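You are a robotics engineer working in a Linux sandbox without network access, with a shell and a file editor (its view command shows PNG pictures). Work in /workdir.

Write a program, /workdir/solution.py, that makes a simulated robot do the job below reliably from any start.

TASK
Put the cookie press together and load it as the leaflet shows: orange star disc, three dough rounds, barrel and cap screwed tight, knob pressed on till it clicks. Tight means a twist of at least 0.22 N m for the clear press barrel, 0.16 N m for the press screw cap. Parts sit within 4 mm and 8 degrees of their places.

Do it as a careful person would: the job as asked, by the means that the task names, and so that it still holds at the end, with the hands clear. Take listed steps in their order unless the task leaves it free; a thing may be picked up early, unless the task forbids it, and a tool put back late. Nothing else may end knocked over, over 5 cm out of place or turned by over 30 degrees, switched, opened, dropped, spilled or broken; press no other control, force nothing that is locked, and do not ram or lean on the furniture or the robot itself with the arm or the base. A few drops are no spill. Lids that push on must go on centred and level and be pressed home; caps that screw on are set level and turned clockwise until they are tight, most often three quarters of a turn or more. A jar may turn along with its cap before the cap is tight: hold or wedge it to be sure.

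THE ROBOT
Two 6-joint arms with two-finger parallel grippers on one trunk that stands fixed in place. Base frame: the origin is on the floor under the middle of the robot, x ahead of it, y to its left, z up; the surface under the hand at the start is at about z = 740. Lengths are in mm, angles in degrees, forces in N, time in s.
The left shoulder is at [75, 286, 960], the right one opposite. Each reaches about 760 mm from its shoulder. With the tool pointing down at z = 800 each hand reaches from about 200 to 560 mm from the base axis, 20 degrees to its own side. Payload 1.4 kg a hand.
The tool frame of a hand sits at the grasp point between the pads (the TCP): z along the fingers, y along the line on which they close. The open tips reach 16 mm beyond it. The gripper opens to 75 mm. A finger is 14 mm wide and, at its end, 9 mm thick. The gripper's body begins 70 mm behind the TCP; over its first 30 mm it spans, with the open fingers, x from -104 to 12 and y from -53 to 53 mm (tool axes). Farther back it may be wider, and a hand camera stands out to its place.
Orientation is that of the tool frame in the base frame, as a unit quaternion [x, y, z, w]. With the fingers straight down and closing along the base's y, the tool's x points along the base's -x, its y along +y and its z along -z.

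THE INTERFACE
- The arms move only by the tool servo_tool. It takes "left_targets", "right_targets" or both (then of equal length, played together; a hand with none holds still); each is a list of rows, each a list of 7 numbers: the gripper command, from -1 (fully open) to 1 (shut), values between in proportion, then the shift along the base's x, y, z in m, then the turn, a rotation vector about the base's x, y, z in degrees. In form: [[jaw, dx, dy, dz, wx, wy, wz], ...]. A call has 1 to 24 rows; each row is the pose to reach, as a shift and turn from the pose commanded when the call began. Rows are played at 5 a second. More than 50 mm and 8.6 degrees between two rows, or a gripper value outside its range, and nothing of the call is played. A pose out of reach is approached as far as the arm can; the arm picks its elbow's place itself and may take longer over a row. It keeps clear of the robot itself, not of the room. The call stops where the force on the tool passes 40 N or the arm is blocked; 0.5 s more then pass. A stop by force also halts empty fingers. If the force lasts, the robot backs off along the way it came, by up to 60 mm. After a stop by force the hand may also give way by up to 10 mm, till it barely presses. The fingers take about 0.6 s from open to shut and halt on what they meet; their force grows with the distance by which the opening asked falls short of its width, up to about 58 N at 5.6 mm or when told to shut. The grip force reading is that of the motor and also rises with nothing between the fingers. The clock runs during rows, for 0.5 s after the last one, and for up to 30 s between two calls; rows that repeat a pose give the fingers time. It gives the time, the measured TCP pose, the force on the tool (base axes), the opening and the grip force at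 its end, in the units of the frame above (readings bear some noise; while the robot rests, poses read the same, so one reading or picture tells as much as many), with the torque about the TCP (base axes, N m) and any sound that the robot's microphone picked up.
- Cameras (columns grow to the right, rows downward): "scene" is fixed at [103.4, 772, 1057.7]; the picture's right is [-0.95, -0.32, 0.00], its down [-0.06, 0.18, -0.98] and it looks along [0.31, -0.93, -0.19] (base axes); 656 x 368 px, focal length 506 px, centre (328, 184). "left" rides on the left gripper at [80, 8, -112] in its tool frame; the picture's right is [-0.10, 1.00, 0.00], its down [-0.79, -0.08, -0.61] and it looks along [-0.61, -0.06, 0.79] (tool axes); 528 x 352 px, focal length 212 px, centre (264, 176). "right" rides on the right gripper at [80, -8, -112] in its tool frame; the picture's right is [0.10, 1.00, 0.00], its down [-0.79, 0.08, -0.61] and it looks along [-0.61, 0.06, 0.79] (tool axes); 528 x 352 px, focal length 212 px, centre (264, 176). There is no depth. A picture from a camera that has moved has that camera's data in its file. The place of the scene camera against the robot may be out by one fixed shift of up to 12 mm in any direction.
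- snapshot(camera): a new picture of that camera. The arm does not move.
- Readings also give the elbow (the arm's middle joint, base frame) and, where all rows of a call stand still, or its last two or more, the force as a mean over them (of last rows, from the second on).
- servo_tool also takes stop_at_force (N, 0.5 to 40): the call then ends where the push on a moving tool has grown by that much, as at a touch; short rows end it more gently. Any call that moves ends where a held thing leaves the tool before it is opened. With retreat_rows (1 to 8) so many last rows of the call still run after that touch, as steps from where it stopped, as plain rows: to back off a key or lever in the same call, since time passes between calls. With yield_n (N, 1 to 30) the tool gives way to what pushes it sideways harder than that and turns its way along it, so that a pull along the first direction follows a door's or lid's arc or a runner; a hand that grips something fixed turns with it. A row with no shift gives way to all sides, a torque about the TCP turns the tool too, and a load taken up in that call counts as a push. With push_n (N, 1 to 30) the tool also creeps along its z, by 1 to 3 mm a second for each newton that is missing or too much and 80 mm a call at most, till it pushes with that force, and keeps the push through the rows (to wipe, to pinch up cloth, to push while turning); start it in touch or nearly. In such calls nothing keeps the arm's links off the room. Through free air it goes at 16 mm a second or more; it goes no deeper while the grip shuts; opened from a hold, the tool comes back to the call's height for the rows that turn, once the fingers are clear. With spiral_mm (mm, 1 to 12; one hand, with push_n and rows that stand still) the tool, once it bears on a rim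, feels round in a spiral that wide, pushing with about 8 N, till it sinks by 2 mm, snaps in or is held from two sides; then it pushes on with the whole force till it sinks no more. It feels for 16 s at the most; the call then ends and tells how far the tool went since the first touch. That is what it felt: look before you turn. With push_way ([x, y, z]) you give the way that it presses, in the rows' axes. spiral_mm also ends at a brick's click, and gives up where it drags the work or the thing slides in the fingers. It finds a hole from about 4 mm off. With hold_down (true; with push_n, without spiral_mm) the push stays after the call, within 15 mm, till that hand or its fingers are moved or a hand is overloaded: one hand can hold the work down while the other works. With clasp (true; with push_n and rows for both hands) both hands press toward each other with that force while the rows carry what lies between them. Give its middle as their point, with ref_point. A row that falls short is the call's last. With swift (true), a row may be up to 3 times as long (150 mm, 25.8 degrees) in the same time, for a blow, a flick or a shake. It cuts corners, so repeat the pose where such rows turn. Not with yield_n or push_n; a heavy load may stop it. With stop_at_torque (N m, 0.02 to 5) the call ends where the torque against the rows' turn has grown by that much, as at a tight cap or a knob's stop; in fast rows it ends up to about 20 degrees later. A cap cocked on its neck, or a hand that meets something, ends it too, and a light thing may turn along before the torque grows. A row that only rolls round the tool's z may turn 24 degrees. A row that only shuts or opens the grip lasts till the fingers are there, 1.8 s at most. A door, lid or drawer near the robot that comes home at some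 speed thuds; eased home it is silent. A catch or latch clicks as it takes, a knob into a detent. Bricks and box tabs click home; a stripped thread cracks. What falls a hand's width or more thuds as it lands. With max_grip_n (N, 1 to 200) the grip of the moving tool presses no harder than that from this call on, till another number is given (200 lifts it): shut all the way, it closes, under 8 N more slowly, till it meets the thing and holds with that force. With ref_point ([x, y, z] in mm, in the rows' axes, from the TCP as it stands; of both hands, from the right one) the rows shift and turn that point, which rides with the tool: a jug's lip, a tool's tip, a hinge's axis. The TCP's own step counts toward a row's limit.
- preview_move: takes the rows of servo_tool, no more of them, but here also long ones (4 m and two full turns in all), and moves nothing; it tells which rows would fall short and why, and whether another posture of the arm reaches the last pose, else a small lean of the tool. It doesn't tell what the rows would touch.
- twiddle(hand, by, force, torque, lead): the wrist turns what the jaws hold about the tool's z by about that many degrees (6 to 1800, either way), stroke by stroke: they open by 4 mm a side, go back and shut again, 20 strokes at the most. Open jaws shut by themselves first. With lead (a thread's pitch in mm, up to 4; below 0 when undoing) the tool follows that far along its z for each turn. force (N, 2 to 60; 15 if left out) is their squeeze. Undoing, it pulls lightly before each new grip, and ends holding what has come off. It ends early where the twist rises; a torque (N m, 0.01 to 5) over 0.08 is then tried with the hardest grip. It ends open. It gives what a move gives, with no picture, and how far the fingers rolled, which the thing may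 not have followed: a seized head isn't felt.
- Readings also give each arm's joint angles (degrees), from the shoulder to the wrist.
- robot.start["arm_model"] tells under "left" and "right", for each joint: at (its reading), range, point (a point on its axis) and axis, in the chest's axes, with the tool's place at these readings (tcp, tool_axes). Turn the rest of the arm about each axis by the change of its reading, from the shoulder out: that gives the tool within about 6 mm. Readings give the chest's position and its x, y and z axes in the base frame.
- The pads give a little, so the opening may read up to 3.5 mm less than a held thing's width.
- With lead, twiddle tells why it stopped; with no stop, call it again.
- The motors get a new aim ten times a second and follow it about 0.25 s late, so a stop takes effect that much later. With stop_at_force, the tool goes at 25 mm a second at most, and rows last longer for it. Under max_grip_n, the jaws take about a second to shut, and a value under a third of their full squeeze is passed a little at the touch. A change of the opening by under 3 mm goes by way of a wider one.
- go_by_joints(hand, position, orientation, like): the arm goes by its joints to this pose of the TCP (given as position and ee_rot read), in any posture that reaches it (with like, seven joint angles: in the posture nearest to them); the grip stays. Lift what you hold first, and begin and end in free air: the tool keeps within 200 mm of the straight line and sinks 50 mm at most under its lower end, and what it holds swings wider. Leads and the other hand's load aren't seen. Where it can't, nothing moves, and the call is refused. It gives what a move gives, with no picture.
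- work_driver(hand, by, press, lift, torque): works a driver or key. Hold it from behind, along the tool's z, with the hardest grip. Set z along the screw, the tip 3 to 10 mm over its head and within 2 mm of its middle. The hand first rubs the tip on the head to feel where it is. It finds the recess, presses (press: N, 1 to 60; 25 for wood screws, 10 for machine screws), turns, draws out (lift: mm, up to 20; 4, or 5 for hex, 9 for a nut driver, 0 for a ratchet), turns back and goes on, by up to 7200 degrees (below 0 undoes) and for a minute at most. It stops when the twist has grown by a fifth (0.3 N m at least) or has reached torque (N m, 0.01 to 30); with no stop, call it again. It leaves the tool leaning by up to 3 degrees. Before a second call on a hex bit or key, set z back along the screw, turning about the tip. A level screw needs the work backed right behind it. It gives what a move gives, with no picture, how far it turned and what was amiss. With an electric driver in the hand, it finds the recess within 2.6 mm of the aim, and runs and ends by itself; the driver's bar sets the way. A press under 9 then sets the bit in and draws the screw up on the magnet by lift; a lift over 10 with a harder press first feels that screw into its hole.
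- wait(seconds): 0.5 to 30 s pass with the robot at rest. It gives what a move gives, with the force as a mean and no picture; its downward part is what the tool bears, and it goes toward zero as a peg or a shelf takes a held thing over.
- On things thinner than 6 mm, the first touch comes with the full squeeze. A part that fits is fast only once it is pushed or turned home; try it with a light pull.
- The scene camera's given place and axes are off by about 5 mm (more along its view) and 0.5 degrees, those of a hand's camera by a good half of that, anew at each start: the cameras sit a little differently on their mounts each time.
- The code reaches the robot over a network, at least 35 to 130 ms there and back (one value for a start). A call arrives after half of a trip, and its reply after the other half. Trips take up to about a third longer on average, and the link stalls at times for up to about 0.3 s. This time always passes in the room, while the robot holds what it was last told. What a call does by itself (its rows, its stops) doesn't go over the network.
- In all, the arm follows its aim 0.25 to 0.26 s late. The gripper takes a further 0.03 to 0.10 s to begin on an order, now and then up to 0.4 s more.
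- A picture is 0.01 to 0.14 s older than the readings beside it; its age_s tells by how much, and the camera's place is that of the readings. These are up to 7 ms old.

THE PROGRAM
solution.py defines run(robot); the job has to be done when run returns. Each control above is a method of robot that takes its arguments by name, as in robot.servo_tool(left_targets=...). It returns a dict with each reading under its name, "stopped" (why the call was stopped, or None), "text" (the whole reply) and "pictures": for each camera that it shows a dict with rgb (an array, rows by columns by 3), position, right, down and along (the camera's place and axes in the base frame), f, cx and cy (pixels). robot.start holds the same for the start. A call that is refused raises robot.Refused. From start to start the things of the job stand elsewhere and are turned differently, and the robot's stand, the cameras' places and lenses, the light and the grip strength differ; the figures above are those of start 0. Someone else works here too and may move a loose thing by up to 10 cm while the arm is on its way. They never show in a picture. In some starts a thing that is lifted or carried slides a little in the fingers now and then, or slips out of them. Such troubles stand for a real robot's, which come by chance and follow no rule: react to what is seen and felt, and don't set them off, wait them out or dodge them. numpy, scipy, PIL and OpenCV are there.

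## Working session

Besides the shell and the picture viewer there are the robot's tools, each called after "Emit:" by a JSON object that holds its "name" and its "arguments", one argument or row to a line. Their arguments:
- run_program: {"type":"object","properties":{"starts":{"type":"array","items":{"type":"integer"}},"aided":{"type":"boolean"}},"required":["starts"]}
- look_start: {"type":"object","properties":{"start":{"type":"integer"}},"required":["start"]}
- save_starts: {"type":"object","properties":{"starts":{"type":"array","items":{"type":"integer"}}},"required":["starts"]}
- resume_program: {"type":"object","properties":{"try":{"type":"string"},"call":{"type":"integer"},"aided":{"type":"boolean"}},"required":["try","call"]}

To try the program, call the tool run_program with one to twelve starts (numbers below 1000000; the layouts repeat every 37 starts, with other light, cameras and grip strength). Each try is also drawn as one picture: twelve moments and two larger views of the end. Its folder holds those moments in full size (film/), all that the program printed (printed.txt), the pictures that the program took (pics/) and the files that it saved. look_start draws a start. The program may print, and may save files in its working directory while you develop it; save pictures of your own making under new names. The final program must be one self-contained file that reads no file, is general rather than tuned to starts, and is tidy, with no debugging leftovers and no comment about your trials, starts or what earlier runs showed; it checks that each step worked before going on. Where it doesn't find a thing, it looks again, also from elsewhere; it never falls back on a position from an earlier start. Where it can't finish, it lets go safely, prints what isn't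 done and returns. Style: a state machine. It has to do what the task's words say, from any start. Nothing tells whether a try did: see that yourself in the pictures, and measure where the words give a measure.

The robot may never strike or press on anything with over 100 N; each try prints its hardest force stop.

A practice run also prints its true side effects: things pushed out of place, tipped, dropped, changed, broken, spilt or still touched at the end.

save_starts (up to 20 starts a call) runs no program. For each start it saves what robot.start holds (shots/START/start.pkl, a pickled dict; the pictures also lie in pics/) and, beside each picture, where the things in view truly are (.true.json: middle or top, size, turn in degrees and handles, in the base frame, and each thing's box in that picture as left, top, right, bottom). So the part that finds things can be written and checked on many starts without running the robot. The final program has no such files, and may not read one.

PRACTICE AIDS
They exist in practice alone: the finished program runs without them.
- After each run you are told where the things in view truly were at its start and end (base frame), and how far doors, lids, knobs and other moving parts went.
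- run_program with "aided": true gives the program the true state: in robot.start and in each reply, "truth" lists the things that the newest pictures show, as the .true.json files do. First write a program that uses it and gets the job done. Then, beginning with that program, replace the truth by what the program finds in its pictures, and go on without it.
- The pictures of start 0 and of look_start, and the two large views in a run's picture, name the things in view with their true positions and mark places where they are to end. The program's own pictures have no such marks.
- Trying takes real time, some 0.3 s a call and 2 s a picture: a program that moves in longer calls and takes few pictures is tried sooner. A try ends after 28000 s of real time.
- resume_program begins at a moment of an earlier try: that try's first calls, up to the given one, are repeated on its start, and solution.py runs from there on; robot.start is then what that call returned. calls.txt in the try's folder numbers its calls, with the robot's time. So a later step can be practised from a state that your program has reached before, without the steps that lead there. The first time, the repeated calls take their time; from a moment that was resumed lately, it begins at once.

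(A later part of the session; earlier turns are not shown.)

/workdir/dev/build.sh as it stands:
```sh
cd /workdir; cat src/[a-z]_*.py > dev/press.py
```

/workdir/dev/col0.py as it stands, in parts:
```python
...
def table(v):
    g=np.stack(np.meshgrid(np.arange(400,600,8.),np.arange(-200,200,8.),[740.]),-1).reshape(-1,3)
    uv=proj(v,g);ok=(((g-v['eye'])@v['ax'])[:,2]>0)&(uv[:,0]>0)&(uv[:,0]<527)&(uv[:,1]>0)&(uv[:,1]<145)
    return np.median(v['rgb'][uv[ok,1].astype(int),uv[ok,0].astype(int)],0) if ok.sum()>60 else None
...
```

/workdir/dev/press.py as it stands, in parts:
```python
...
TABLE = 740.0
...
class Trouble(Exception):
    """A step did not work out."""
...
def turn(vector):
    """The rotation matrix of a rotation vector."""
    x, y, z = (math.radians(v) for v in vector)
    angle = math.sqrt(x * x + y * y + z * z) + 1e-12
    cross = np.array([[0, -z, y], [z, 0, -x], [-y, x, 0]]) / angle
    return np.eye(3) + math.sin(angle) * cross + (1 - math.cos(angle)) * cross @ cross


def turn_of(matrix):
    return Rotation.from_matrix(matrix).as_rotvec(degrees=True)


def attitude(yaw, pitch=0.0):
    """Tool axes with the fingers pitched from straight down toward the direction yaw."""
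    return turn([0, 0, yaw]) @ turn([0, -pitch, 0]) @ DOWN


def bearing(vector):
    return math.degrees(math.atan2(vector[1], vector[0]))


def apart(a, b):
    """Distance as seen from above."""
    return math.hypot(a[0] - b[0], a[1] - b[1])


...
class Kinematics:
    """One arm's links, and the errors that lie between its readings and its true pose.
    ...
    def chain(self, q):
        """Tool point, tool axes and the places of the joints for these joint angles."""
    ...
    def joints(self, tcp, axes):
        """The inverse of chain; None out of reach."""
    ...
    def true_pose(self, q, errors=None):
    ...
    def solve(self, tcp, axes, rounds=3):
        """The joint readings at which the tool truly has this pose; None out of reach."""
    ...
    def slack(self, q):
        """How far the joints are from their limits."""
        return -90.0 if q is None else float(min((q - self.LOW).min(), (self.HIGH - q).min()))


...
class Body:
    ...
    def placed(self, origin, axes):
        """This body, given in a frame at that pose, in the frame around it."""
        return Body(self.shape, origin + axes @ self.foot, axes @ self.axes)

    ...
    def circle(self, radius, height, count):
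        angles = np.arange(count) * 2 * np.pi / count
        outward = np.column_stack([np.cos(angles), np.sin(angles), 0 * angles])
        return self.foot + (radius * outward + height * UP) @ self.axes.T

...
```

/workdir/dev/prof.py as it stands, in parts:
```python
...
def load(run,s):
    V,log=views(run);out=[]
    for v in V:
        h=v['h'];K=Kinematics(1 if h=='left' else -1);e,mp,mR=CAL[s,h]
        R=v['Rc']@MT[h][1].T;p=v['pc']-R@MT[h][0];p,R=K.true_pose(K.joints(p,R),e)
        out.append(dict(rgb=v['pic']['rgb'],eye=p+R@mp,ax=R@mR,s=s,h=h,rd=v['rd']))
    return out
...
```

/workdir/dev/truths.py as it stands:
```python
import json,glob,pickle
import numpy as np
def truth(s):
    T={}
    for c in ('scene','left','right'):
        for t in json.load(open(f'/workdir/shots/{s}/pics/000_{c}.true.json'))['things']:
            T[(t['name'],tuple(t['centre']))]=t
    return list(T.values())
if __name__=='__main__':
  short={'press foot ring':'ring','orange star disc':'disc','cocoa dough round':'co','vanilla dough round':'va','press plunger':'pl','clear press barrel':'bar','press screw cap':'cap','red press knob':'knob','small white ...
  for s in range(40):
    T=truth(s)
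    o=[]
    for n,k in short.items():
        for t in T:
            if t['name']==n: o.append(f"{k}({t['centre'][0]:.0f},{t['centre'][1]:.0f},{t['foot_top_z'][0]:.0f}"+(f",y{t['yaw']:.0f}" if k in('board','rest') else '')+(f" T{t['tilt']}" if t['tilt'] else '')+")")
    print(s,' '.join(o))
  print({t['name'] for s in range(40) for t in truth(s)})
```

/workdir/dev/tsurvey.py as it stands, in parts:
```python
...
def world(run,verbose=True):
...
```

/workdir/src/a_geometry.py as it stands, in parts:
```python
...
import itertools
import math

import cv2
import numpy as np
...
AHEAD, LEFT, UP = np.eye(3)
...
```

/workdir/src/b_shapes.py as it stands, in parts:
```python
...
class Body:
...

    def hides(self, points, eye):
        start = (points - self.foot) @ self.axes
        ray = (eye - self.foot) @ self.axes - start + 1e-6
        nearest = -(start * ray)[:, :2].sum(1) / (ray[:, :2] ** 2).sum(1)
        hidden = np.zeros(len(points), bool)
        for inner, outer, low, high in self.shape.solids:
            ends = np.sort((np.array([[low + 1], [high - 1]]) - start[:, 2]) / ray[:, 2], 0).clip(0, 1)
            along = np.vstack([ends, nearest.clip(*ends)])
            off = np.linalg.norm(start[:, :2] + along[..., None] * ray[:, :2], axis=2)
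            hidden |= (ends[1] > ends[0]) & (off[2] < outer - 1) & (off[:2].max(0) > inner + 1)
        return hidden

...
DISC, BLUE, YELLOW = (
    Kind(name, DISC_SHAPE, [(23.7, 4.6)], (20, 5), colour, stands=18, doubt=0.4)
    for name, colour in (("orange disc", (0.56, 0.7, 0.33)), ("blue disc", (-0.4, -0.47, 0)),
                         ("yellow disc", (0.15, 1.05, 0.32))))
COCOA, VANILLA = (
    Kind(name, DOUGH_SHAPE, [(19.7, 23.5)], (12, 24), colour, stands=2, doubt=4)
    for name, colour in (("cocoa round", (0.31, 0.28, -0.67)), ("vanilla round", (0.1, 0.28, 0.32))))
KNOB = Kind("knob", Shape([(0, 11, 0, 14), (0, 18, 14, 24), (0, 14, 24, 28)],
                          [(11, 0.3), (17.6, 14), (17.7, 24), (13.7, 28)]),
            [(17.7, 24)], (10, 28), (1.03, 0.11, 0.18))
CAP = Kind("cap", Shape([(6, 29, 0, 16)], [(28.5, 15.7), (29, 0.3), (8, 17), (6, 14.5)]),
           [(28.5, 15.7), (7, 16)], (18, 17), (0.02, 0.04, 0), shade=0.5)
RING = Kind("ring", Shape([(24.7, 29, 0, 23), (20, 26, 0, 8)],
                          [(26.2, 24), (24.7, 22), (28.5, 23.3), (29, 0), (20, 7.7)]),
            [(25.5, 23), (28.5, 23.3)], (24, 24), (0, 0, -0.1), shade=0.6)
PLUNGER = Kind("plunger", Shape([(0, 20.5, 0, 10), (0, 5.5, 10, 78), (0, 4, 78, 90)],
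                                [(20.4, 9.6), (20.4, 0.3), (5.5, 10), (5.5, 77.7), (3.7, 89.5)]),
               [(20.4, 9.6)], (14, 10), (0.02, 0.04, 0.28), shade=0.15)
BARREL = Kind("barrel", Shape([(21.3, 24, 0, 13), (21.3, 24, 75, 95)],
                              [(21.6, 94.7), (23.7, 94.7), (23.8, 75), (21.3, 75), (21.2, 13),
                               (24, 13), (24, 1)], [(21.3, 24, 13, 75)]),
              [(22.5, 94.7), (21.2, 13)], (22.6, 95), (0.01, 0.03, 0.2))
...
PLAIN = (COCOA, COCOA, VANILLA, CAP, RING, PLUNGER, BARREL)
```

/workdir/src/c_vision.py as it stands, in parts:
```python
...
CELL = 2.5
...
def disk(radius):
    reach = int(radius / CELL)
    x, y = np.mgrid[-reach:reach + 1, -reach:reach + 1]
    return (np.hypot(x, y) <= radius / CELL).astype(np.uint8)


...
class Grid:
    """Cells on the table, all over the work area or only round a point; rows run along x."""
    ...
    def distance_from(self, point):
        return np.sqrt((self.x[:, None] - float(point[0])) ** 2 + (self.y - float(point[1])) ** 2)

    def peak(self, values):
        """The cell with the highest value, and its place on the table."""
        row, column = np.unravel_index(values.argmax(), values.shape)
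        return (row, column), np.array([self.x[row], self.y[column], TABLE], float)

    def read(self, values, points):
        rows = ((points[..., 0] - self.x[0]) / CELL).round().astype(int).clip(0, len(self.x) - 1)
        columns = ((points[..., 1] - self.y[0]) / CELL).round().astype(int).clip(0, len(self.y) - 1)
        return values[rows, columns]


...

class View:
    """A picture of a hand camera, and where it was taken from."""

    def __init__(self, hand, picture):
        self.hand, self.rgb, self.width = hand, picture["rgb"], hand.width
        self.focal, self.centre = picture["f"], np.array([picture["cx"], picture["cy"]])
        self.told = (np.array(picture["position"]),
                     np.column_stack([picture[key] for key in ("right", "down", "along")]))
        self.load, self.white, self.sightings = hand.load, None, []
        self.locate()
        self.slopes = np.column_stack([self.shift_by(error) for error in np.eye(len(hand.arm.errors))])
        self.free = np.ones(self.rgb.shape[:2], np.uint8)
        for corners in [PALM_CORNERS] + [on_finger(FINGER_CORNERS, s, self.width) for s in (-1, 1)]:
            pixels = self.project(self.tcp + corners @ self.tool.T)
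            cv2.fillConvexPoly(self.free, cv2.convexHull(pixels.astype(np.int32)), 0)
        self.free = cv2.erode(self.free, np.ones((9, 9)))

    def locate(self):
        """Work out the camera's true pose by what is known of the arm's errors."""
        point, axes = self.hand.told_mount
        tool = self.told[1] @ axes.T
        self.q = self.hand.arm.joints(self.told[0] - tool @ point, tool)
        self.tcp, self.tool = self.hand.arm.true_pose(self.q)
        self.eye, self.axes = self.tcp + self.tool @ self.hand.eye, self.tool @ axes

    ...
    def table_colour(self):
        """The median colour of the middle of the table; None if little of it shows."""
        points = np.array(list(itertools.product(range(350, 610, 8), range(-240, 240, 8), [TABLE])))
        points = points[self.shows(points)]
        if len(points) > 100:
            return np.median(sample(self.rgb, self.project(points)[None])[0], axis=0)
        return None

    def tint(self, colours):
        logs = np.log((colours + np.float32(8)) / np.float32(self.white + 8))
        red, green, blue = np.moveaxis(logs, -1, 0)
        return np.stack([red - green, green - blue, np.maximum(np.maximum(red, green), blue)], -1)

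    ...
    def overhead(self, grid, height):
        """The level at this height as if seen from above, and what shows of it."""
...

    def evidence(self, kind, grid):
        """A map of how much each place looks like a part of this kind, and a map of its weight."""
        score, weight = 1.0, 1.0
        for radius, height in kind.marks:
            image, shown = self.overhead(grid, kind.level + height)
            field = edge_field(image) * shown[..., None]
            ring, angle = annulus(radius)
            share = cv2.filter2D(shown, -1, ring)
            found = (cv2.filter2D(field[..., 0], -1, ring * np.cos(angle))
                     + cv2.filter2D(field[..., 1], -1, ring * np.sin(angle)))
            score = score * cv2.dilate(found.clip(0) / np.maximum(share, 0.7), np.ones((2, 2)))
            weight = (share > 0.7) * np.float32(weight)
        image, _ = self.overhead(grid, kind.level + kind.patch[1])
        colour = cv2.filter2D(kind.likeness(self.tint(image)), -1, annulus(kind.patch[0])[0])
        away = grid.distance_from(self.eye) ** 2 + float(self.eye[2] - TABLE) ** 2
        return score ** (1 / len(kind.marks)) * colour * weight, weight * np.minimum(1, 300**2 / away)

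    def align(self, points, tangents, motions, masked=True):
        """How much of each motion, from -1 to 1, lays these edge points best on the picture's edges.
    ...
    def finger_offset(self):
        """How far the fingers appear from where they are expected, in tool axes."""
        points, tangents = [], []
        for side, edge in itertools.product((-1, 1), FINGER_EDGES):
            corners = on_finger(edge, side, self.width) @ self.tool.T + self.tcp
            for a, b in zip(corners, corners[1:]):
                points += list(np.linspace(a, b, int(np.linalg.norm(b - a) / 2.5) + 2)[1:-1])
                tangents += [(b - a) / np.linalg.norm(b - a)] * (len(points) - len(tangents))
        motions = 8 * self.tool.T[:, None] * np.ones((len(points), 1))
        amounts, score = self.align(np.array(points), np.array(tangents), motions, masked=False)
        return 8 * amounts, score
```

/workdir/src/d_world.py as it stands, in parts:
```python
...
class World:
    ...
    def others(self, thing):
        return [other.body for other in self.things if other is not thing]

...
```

```bash
cd /workdir; cat > src/e_hands.py <<'E'
# ---------------------------------------------------------------- moving the arms

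def steps_between(a, b, step, angle=7.0):
    """Into how many rows the way between two poses has to be cut."""
    return 1 + int(max(np.linalg.norm(b[0] - a[0]) / step, np.linalg.norm(turn_of(b[1] @ a[1].T)) / angle))


class Link:
    """The robot and its latest readings."""

    def __init__(self, robot):
        self.robot, self.now = robot, robot.start

    def servo(self, **arguments):
        try:
            self.now = self.robot.servo_tool(**arguments)
        except self.robot.Refused as refusal:
            raise Trouble(f"a move was refused ({refusal})") from refusal
        return self.now


class Hand:
    """An arm with its gripper and camera. load is the body that it holds, in the tool's frame."""

    def __init__(self, link, name, side):
        self.link, self.name, self.side, self.arm = link, name, side, Kinematics(side)
        self.jaw, self.load, self.white = -1.0, None, None
        tcp, axes = self.told_pose
        eye, eye_axes = camera_pose(link.now["pictures"][name])
        self.told_mount = (eye - tcp) @ axes, axes.T @ eye_axes
        self.eye = self.told_mount[0]

    def reading(self, name):
        return np.array(self.link.now[f"{self.name}_{name}"], float)

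    @property
    def width(self):
        return float(self.reading("gripper_width"))

    @property
    def told_pose(self):
        return self.reading("position"), Rotation.from_quat(self.reading("ee_rot")).as_matrix()

    @property
    def q(self):
        q = self.arm.joints(*self.told_pose)
        return np.delete(self.reading("joint angles"), 2) if q is None else q

    @property
    def pose(self):
        return self.arm.true_pose(self.q)

    @property
    def carried(self):
        return self.load.placed(*self.pose)

    def facing(self, point, swing=0.0, pitch=0.0):
        """Tool axes at a point, swung from the direction in which the arm reaches out to it."""
        return attitude(bearing(point - self.arm.base) + swing, pitch)

    def reaches(self, tcp, axes, slack=2.0):
        """The joint angles for a pose, or None if it is too near the arm's limits."""
        q = self.arm.solve(tcp, axes, 2)
        return q if self.arm.slack(q) >= slack else None

    def aim(self, tcp, axes):
        """What the readings will say at a true pose."""
        q = self.arm.solve(tcp, axes)
        if self.arm.slack(q) < -2:
            raise Trouble(f"the {self.name} arm can't reach far enough")
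        return self.arm.chain(q)[:2]

    def servo(self, moves, **options):
        """Play rows of a shift and a turn; False if the call was stopped."""
        rows = [[float(v) for v in (self.jaw, *np.divide(shift, 1000), *spin)] for shift, spin in moves]
        return not self.link.servo(**{f"{self.name}_targets": rows}, **options)["stopped"]

    def play(self, poses, **options):
        """Go through poses as the readings tell them, which also takes out the arm's lag so far."""
        for first in range(0, len(poses), 22):
            tcp, axes = self.told_pose
            moves = [(p - tcp, turn_of(a @ axes.T)) for p, a in poses[first:first + 22]]
            if not self.servo(moves, **options):
                return False
        return True

    def nudge(self, shift=(0, 0, 0), spin=(0, 0, 0), rows=1, rest=0, **options):
        """Shift and turn from the commanded pose, then stand still for some rows."""
        shares = [k / rows for k in range(1, rows + 1)] + [1] * rest
        return self.servo([(np.multiply(shift, s), np.multiply(spin, s)) for s in shares], **options)

    def glide(self, tcp, axes, step=15.0, **options):
        """Go straight to a pose."""
        start, goal = self.told_pose, self.aim(tcp, axes)
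        spin = turn_of(goal[1] @ start[1].T)
        shares = np.linspace(0, 1, steps_between(start, goal, step) + 1)[1:]
        poses = [(start[0] + s * (goal[0] - start[0]), turn(s * spin) @ start[1]) for s in shares]
        return self.play(poses + [goal], **options)

    def settle(self, tcp, axes, within=0.5):
        """Come to rest right at a pose, always from the same side so that friction acts alike."""
        goal = self.aim(tcp, axes)
        detour = goal[0] + self.facing(tcp) @ [0, 3, -3], goal[1]
        for _ in range(4):
            if apart(self.told_pose[0], goal[0]) < within and abs(self.told_pose[0][2] - goal[0][2]) < 1.5:
                return
            self.play([detour, detour, goal, goal])

    def follow(self, way):
        """Go along joint angles."""
        poses = [self.arm.chain(q)[:2] for q in way]
        if not self.play(poses + poses[-1:], stop_at_torque=None):
            raise Trouble(f"the {self.name} arm was stopped on its way")

    def grip(self, force):
        self.jaw = 1.0
        self.nudge(rest=1, max_grip_n=force)

    def open(self, width=75.0):
        jaw = 1 - min(width, 75) / 37.5
        if jaw != self.jaw:
            self.jaw, self.load = jaw, None
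            self.nudge()

    def look(self):
        view = View(self, self.link.robot.snapshot(camera=self.name)["pictures"][self.name])
        if self.white is not None:
            view.balance()
        return view

    def calibrate(self, views):
        """Find the camera's place by the fingers, and its white balance by the table."""
        self.eye = self.eye - np.median([view.finger_offset() for view in views], axis=0)
        self.white = np.median([c for c in map(View.table_colour, views) if c is not None], axis=0)
        for view in views:
            view.locate()
            view.balance()


E
sed -i 's/, stop_at_torque=None//' src/e_hands.py
python3 - <<'E'
import re
p='/workdir/src/c_vision.py';s=open(p).read()
s=s.replace('''class View:
    """A picture''','''def camera_pose(picture):
    return np.array(picture["position"]), np.column_stack([picture[k] for k in ("right", "down", "along")])


class View:
    """A picture''')
s=s.replace('''        self.told = (np.array(picture["position"]),
                     np.column_stack([picture[key] for key in ("right", "down", "along")]))
        self.load, self.white, self.sightings = hand.load, None, []
''','''        self.told, self.load, self.white, self.sightings = camera_pose(picture), hand.load, None, []
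''')
s=s.replace('''    def tint(self, colours):''','''    def balance(self):
        """Take the table's colour for white, at this picture's brightness."""
        colour, white = self.table_colour(), self.hand.white
        self.white = white if colour is None else white * np.clip(colour[1] / white[1], 0.8, 1.25)

    def tint(self, colours):''')
s=s.replace('''        amounts, score = self.align(np.array(points), np.array(tangents), motions, masked=False)
        return 8 * amounts, score''','''        return 8 * self.align(np.array(points), np.array(tangents), motions, masked=False)[0]''')
open(p,'w').write(s)
E
cat > tmp/bare.py <<'E'
import sys,pickle; sys.path.insert(0,'/workdir/dev')
from press import *
from tsurvey import H
import __main__; __main__.H=H
out=[]
for s in (1,2,3,7,13,21):
    W,Hs=pickle.load(open(f'/workdir/tmp/W{s}.pkl','rb'));g=Grid()
    votes=0;n=0
    for v in W.views:
        im,sh=v.overhead(g,TABLE);t=v.tint(im)
        w=sh*np.minimum(1,350**2/(g.distance_from(v.eye)**2+(v.eye[2]-TABLE)**2))
        votes=votes+w*(((t/np.float32([.07,.07,.2]))**2).sum(-1)<1);n=n+w
    f=votes/(n+.1)
    im=cv2.cvtColor((f*255).astype(np.uint8),cv2.COLOR_GRAY2BGR);im[...,2]=np.where(f>.4,im[...,2],120)
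    for t in W.things: cv2.circle(im,(int((t.body.foot[1]+400)/2.5),int((t.body.foot[0]-150)/2.5)),int(t.body.shape.radius/2.5),(0,255,0),1)
    out.append(im[::-1,::-1])
cv2.imwrite('/workdir/tmp/m.png',np.vstack([np.hstack(out[:3]),np.hstack(out[3:])]))
E
sh dev/build.sh; python3 tmp/bare.py; python3 -c "
import pickle;d=pickle.load(open('/workdir/shots/0/start.pkl','rb'));print(d['left_joint angles'],d['right_joint angles'])
import sys;sys.path.insert(0,'dev');from press import *
class L: now=d
for n,s in(('left',1),('right',-1)): print(Hand(L,n,s).q.round(1))"
```

```text
[42.9, 14.5, 0.0, 86.1, 79.3, 89.7, 42.8] [16.5, 14.2, 0.0, 93.0, 72.9, 89.9, 16.7]
[42.8 14.4 86.1 79.3 89.7 42.7]
[16.5 14.2 93.  72.9 89.9 16.7]
```

View /workdir/tmp/m.png

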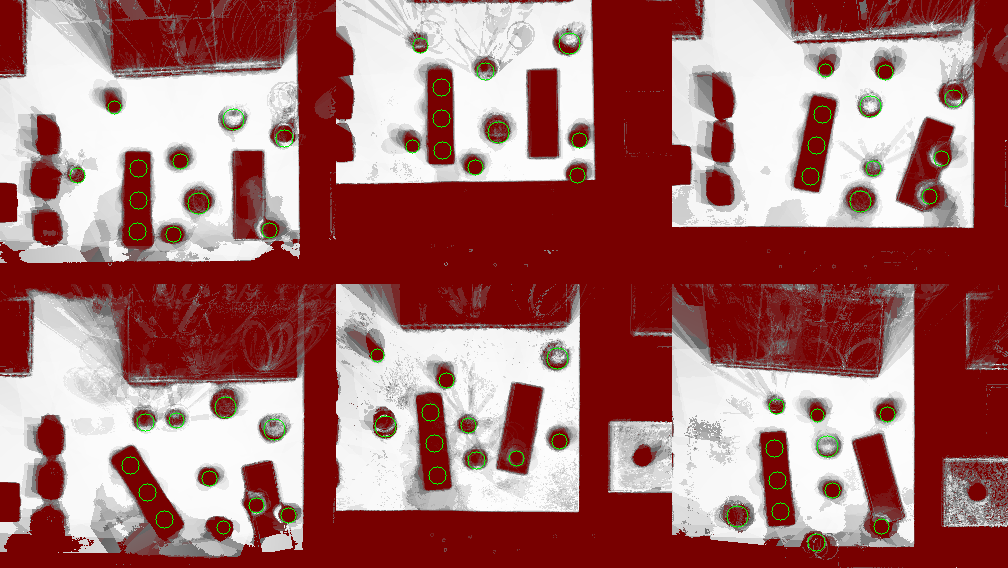

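```bash
cd /workdir; cat > src/f_plan.py <<'E'
# ---------------------------------------------------------------- planning

# Spheres that enclose a finger (x, z, radius) and the rest of the hand (x, y, z, radius), in tool axes.
FINGER_SPHERES = ([(x, 11, 5) for x in (3, -4)] + [(x, 1, 6) for x in (2, -6, -13)]
                  + [(x, -12, 7) for x in (2, -9, -20)] + [(x, -27, 9) for x in (1, -14, -29)]
                  + [(x, -45, 11) for x in (0, -15, -30, -45)])
BODY_SPHERES = ([(x, y, -79, 20) for x in (-86, -59, -32, -5) for y in (-37, -12, 12, 37)]
                + [(80, 0, -112, 24), (45, 0, -130, 18), (-44, 0, -130, 48)])


class Handling(NamedTuple):
    """How a part is held: at what height, how far beyond the TCP, at what width and how hard."""
    height: float
    beyond: float
    width: float
    force: float

    @property
    def opening(self):
        return min(75.0, self.width + 24)

    def raised(self, height):
        return self._replace(height=self.height + height, force=200)


HANDLING = {RING: Handling(14, 9, 58, 40), DISC: Handling(3.5, 13.5, 48, 25),
            BARREL: Handling(80, 8, 48, 200), COCOA: Handling(20, 8, 40, 15),
            VANILLA: Handling(20, 8, 40, 15), PLUNGER: Handling(68, 4, 11, 40),
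            CAP: Handling(11, 11.5, 58, 40), KNOB: Handling(20, 10, 36, 200)}


class Grip(NamedTuple):
    """A way to take hold of a thing."""
    hand: Hand
    axes: np.ndarray
    handling: Handling

    def pose(self, body, back=0.0):
        """The tool's pose at the body, or so far back on its way there."""
        way = UP - self.axes[:, 2]
        point = body.foot + body.axes[:, 2] * self.handling.height
        return point - self.axes[:, 2] * self.handling.beyond + back * way / np.linalg.norm(way), self.axes


def pitch_of(load):
    """The tool's pitch at which a load stands upright."""
    return math.degrees(math.atan2(-load.axes[0, 2], -load.axes[2, 2]))


def spheres(hand, q, width, load=None):
    """Centres and radii of spheres round the fingers, the load, the hand and the forearm, in this order."""
    tcp, axes, (_, elbow, wrist, knuckle) = hand.arm.chain(q)
    local = [(x, side * (width / 2 + r - 1), z, r) for side in (-1, 1) for x, z, r in FINGER_SPHERES]
    for _, radius, low, high in load.shape.solids + load.shape.walls if load else ():
        local += [(*(load.foot + z * load.axes[:, 2]), radius) for z in np.arange(low + 4, high, 18)]
    local = np.array(local + BODY_SPHERES, float)
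    true_tcp, true_axes = hand.arm.true_pose(q)
    links = np.vstack([knuckle, np.linspace(wrist, elbow, 5)]) + true_tcp - tcp
    return np.vstack([true_tcp + local[:, :3] @ true_axes.T, links]), np.append(local[:, 3], [45] * 6)


class Planner:
    """Finds free places, grips and ways among the things of a world."""

    HOVER = 50.0
    SWINGS = sorted(range(-105, 106, 15), key=abs)

    def __init__(self, world):
        self.world, self.grid = world, Grid()
        votes, weights = 0.0, 0.1
        for view in world.views:
            image, shown = view.overhead(self.grid, TABLE)
            weight = shown * view.nearness(self.grid)
            votes += weight * (((view.tint(image) / np.float32([0.07, 0.07, 0.2])) ** 2).sum(-1) < 1)
            weights += weight
        self.bare = cv2.medianBlur((votes > 0.4 * weights).astype(np.uint8), 3)
        discs = [t.body.foot for t in world.things if t.kind in (DISC, BLUE, YELLOW)]
        middle = np.abs(self.grid.y) < 150
        ends = (cv2.erode(self.bare, disk(10))[:, middle] * self.grid.x[:, None]).max(0)
        self.leaflet = max(np.percentile(ends, 15) + 10, *(t.body.foot[0] + 40 for t in world.things))
        along = max((a - b for a in discs for b in discs), key=np.linalg.norm)
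        along = along / np.linalg.norm(along) if along.any() else AHEAD
        self.rest = [(*(discs[0] + k * along)[:2], 32, TABLE + 10) for k in range(-90, 91, 15)]
        for thing in world.things:
            if thing.kind in PLAIN + (KNOB,):
                self.uncover(thing.body)

    def uncover(self, body):
        """Count the table under a loose part as bare, if it is bare all round."""
        away = self.grid.distance_from(body.foot) - body.shape.radius
        if self.bare[(away > 14) & (away < 20)].mean() > 0.85:
            self.bare[away <= 14] = 1

    def obstacles(self, ignore=None):
        """Upright cylinders (x, y, radius, top) round all things but one."""
        return np.array(self.rest + [tube for body in self.world.others(ignore) for tube in body.columns()])

    def room(self, centres, radii, obstacles):
        """The least gap between some spheres and the things or the leaning leaflet."""
        aside = np.hypot(centres[:, :1] - obstacles[:, 0], centres[:, 1:2] - obstacles[:, 1]) - obstacles[:, 2]
        gaps = np.hypot(aside.clip(0), (centres[:, 2:] - obstacles[:, 3]).clip(0)).min(1)
        leaflet = self.leaflet + 0.3 * (centres[:, 2] - TABLE) - centres[:, 0]
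        return float((np.minimum(gaps, leaflet) - radii).min())

    def room_at(self, hand, poses, width, obstacles):
        """The least gap round a hand over some poses; None if it doesn't reach one of them."""
        least = math.inf
        for pose in poses:
            q = hand.reaches(*pose)
            if q is None:
                return None
            centres, radii = spheres(hand, q, width)
            body = (centres[:, 2] - radii - TABLE)[2 * len(FINGER_SPHERES):].min()
            least = min(least, body + 8, self.room(centres, radii, obstacles))
        return least

    def grip(self, hand, thing, handling, pitches):
        """The cost and the best of a hand's grips on a thing: steep, straight out and with room to spare."""
        obstacles, best = self.obstacles(thing), (math.inf, None)
        for pitch, swing in itertools.product(pitches, self.SWINGS):
            cost = pitch + abs(swing) / 12
            if cost < best[0]:
                grip = Grip(hand, hand.facing(thing.body.foot, swing, pitch), handling)
                poses = [grip.pose(thing.body, back) for back in (0, self.HOVER, self.HOVER / 2)]
                room = self.room_at(hand, poses, handling.opening, obstacles)
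                if room is not None and room > 1:
                    best = min(best, (cost + max(0, 16 - room) ** 2 / 3, grip), key=lambda found: found[0])
        return best

    def delivery(self, hand, load, foot, heights, onto=None):
        """Tool axes with which a load stands upright at these heights over a point; None if there are none."""
        obstacles, best = self.obstacles(onto), (math.inf, None)
        for swing in self.SWINGS:
            if abs(swing) / 12 < best[0]:
                axes = hand.facing(foot, swing, pitch_of(load))
                poses = [(foot + height * UP - axes @ load.foot, axes) for height in heights]
                room = self.room_at(hand, poses, 70, obstacles)
                if room is not None and room > 1:
                    best = min(best, (abs(swing) / 12 + max(0, 20 - room) ** 2 / 3, axes), key=lambda f: f[0])
        return best[1]

    def spot_costs(self, thing, hands):
        """A map of how ill each place suits for standing a thing on, to be worked at by these hands."""
        margin = cv2.distanceTransform(np.pad(self.bare, 1), cv2.DIST_L2, 5)[1:-1, 1:-1] * CELL
        costs = np.where(margin > thing.body.shape.radius + 8, 3 * (60 - margin).clip(0), math.inf)
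        for other in self.world.others(thing):
            gap = self.grid.distance_from(other.foot) - other.shape.radius - thing.body.shape.radius
            wanted = 75 if other.shape.height > 50 else 50
            costs += np.where(gap > 18, 2 * (wanted - gap).clip(0), math.inf)
            base = min((hand.arm.base for hand in hands), key=lambda point: apart(point, other.foot))
            if apart(base, other.foot) > 520:
                behind = other.foot + (base - other.foot) * 160 / apart(base, other.foot)
                costs += (120 - self.grid.distance_from(behind)).clip(0) * (apart(base, other.foot) - 520) / 100
        return costs

    def site(self, press, hands):
        """Where to build the press, and the hand that can screw on it there."""
        found = []
        for main, helper in (hands, hands[::-1]):
            near, far = (self.grid.distance_from(hand.arm.base) for hand in (main, helper))
            costs = self.spot_costs(press, hands) + np.where((270 < near) & (near < 430), 0, math.inf)
            costs += 0.6 * (far - 440).clip(0) + 2 * (near - 400).clip(0) + 2 * (330 - near).clip(0)
            costs += 70 * (self.grid.distance_from(press.body.foot) > CELL)
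            cell, place = self.grid.peak(-costs)
            found.append((costs[cell], place, main))
        cost, place, main = min(found, key=lambda entry: entry[0])
        if cost == math.inf:
            raise Trouble("there is no free place for the press")
        return place, main

    def way(self, hand, goal):
        """Joint angles, row by row, of the lowest way to a goal that keeps well clear of everything."""
        obstacles, best = self.obstacles(), (-math.inf, None)
        for height in (0, 880, 920, 960, 1000, 1050):
            stops = [hand.q, self.raised(hand, hand.q, height), self.raised(hand, goal, height), goal]
            way = stops[:1]
            for a, b in zip(stops, stops[1:]):
                if a is not b and np.abs(a - b).max() > 0.2:
                    probes = [hand.arm.chain(q)[:2] for q in np.linspace(a, b, 5)]
                    count = 4 * max(steps_between(p, q, 8, 1.8) for p, q in zip(probes, probes[1:])) // 4
                    way += list(np.linspace(a, b, count + 1)[1:])
            rooms = []
            for q in way:
                centres, radii = spheres(hand, q, hand.width, hand.load)
                rooms.append(min(self.room(centres, radii, obstacles), (centres[:, 2] - radii).min() - TABLE - 25))
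            ramp = 6.0 * np.arange(len(way))
            wanted = np.minimum(np.minimum(rooms[0] + ramp, rooms[-1] + ramp[::-1]), 30)
            best = max(best, (min(rooms - wanted), way[1:] or [goal]), key=lambda found: found[0])
            if best[0] > -3:
                break
        return best[1]

    @staticmethod
    def raised(hand, q, height):
        """Joint angles with the tool at least this high, drawn in as far as that needs."""
        tcp, axes, _ = hand.arm.chain(q)
        inward = (hand.arm.base - tcp) * [1, 1, 0] / apart(hand.arm.base, tcp)
        for pull in range(0, 300, 15) if tcp[2] < height else ():
            found = hand.arm.joints(tcp + pull * inward + (height - tcp[2]) * UP, axes)
            if hand.arm.slack(found) > 2:
                return found
        return q


E
python3 - <<'E'
p='/workdir/src/c_vision.py';s=open(p).read()
s=s.replace('''        away = grid.distance_from(self.eye) ** 2 + float(self.eye[2] - TABLE) ** 2
        return score ** (1 / len(kind.marks)) * colour * weight, weight * np.minimum(1, 300**2 / away)
''','''        return score ** (1 / len(kind.marks)) * colour * weight, weight * self.nearness(grid)
''')
s=s.replace('''    def evidence(self''','''    def nearness(self, grid):
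        """A weight that falls off for cells far from the camera."""
        return np.minimum(1, 300**2 / (grid.distance_from(self.eye) ** 2 + float(self.eye[2] - TABLE) ** 2))

    def evidence(self''')
open(p,'w').write(s)
p='/workdir/src/b_shapes.py';s=open(p).read()
s=s.replace('''    def hides(self''','''    def columns(self):
        """Upright cylinders (x, y, radius, top) that enclose the body."""
        lean = math.sin(math.radians(self.tilt))
        points = [(self.foot + height * self.axes[:, 2], radius)
                  for _, radius, low, high in self.shape.solids for height in (low, high)[lean < 0.1:]]
        return [(x, y, radius, z + radius * lean) for (x, y, z), radius in points]

    def hides(self''')
open(p,'w').write(s)
p='/workdir/src/a_geometry.py';s=open(p).read()
s=s.replace("import math\n","import math\nfrom typing import NamedTuple\n")
open(p,'w').write(s)
p='/workdir/src/f_plan.py';s=open(p).read()
s=s.replace("count = 4 * max(steps_between(p, q, 8, 1.8) for p, q in zip(probes, probes[1:])) // 4","count = max(steps_between(p, q, 8, 1.8) for p, q in zip(probes, probes[1:]))")
open(p,'w').write(s)
E
sh dev/build.sh; python3 -c "import sys;sys.path.insert(0,'dev');import press"
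```

```text
(no output)
```

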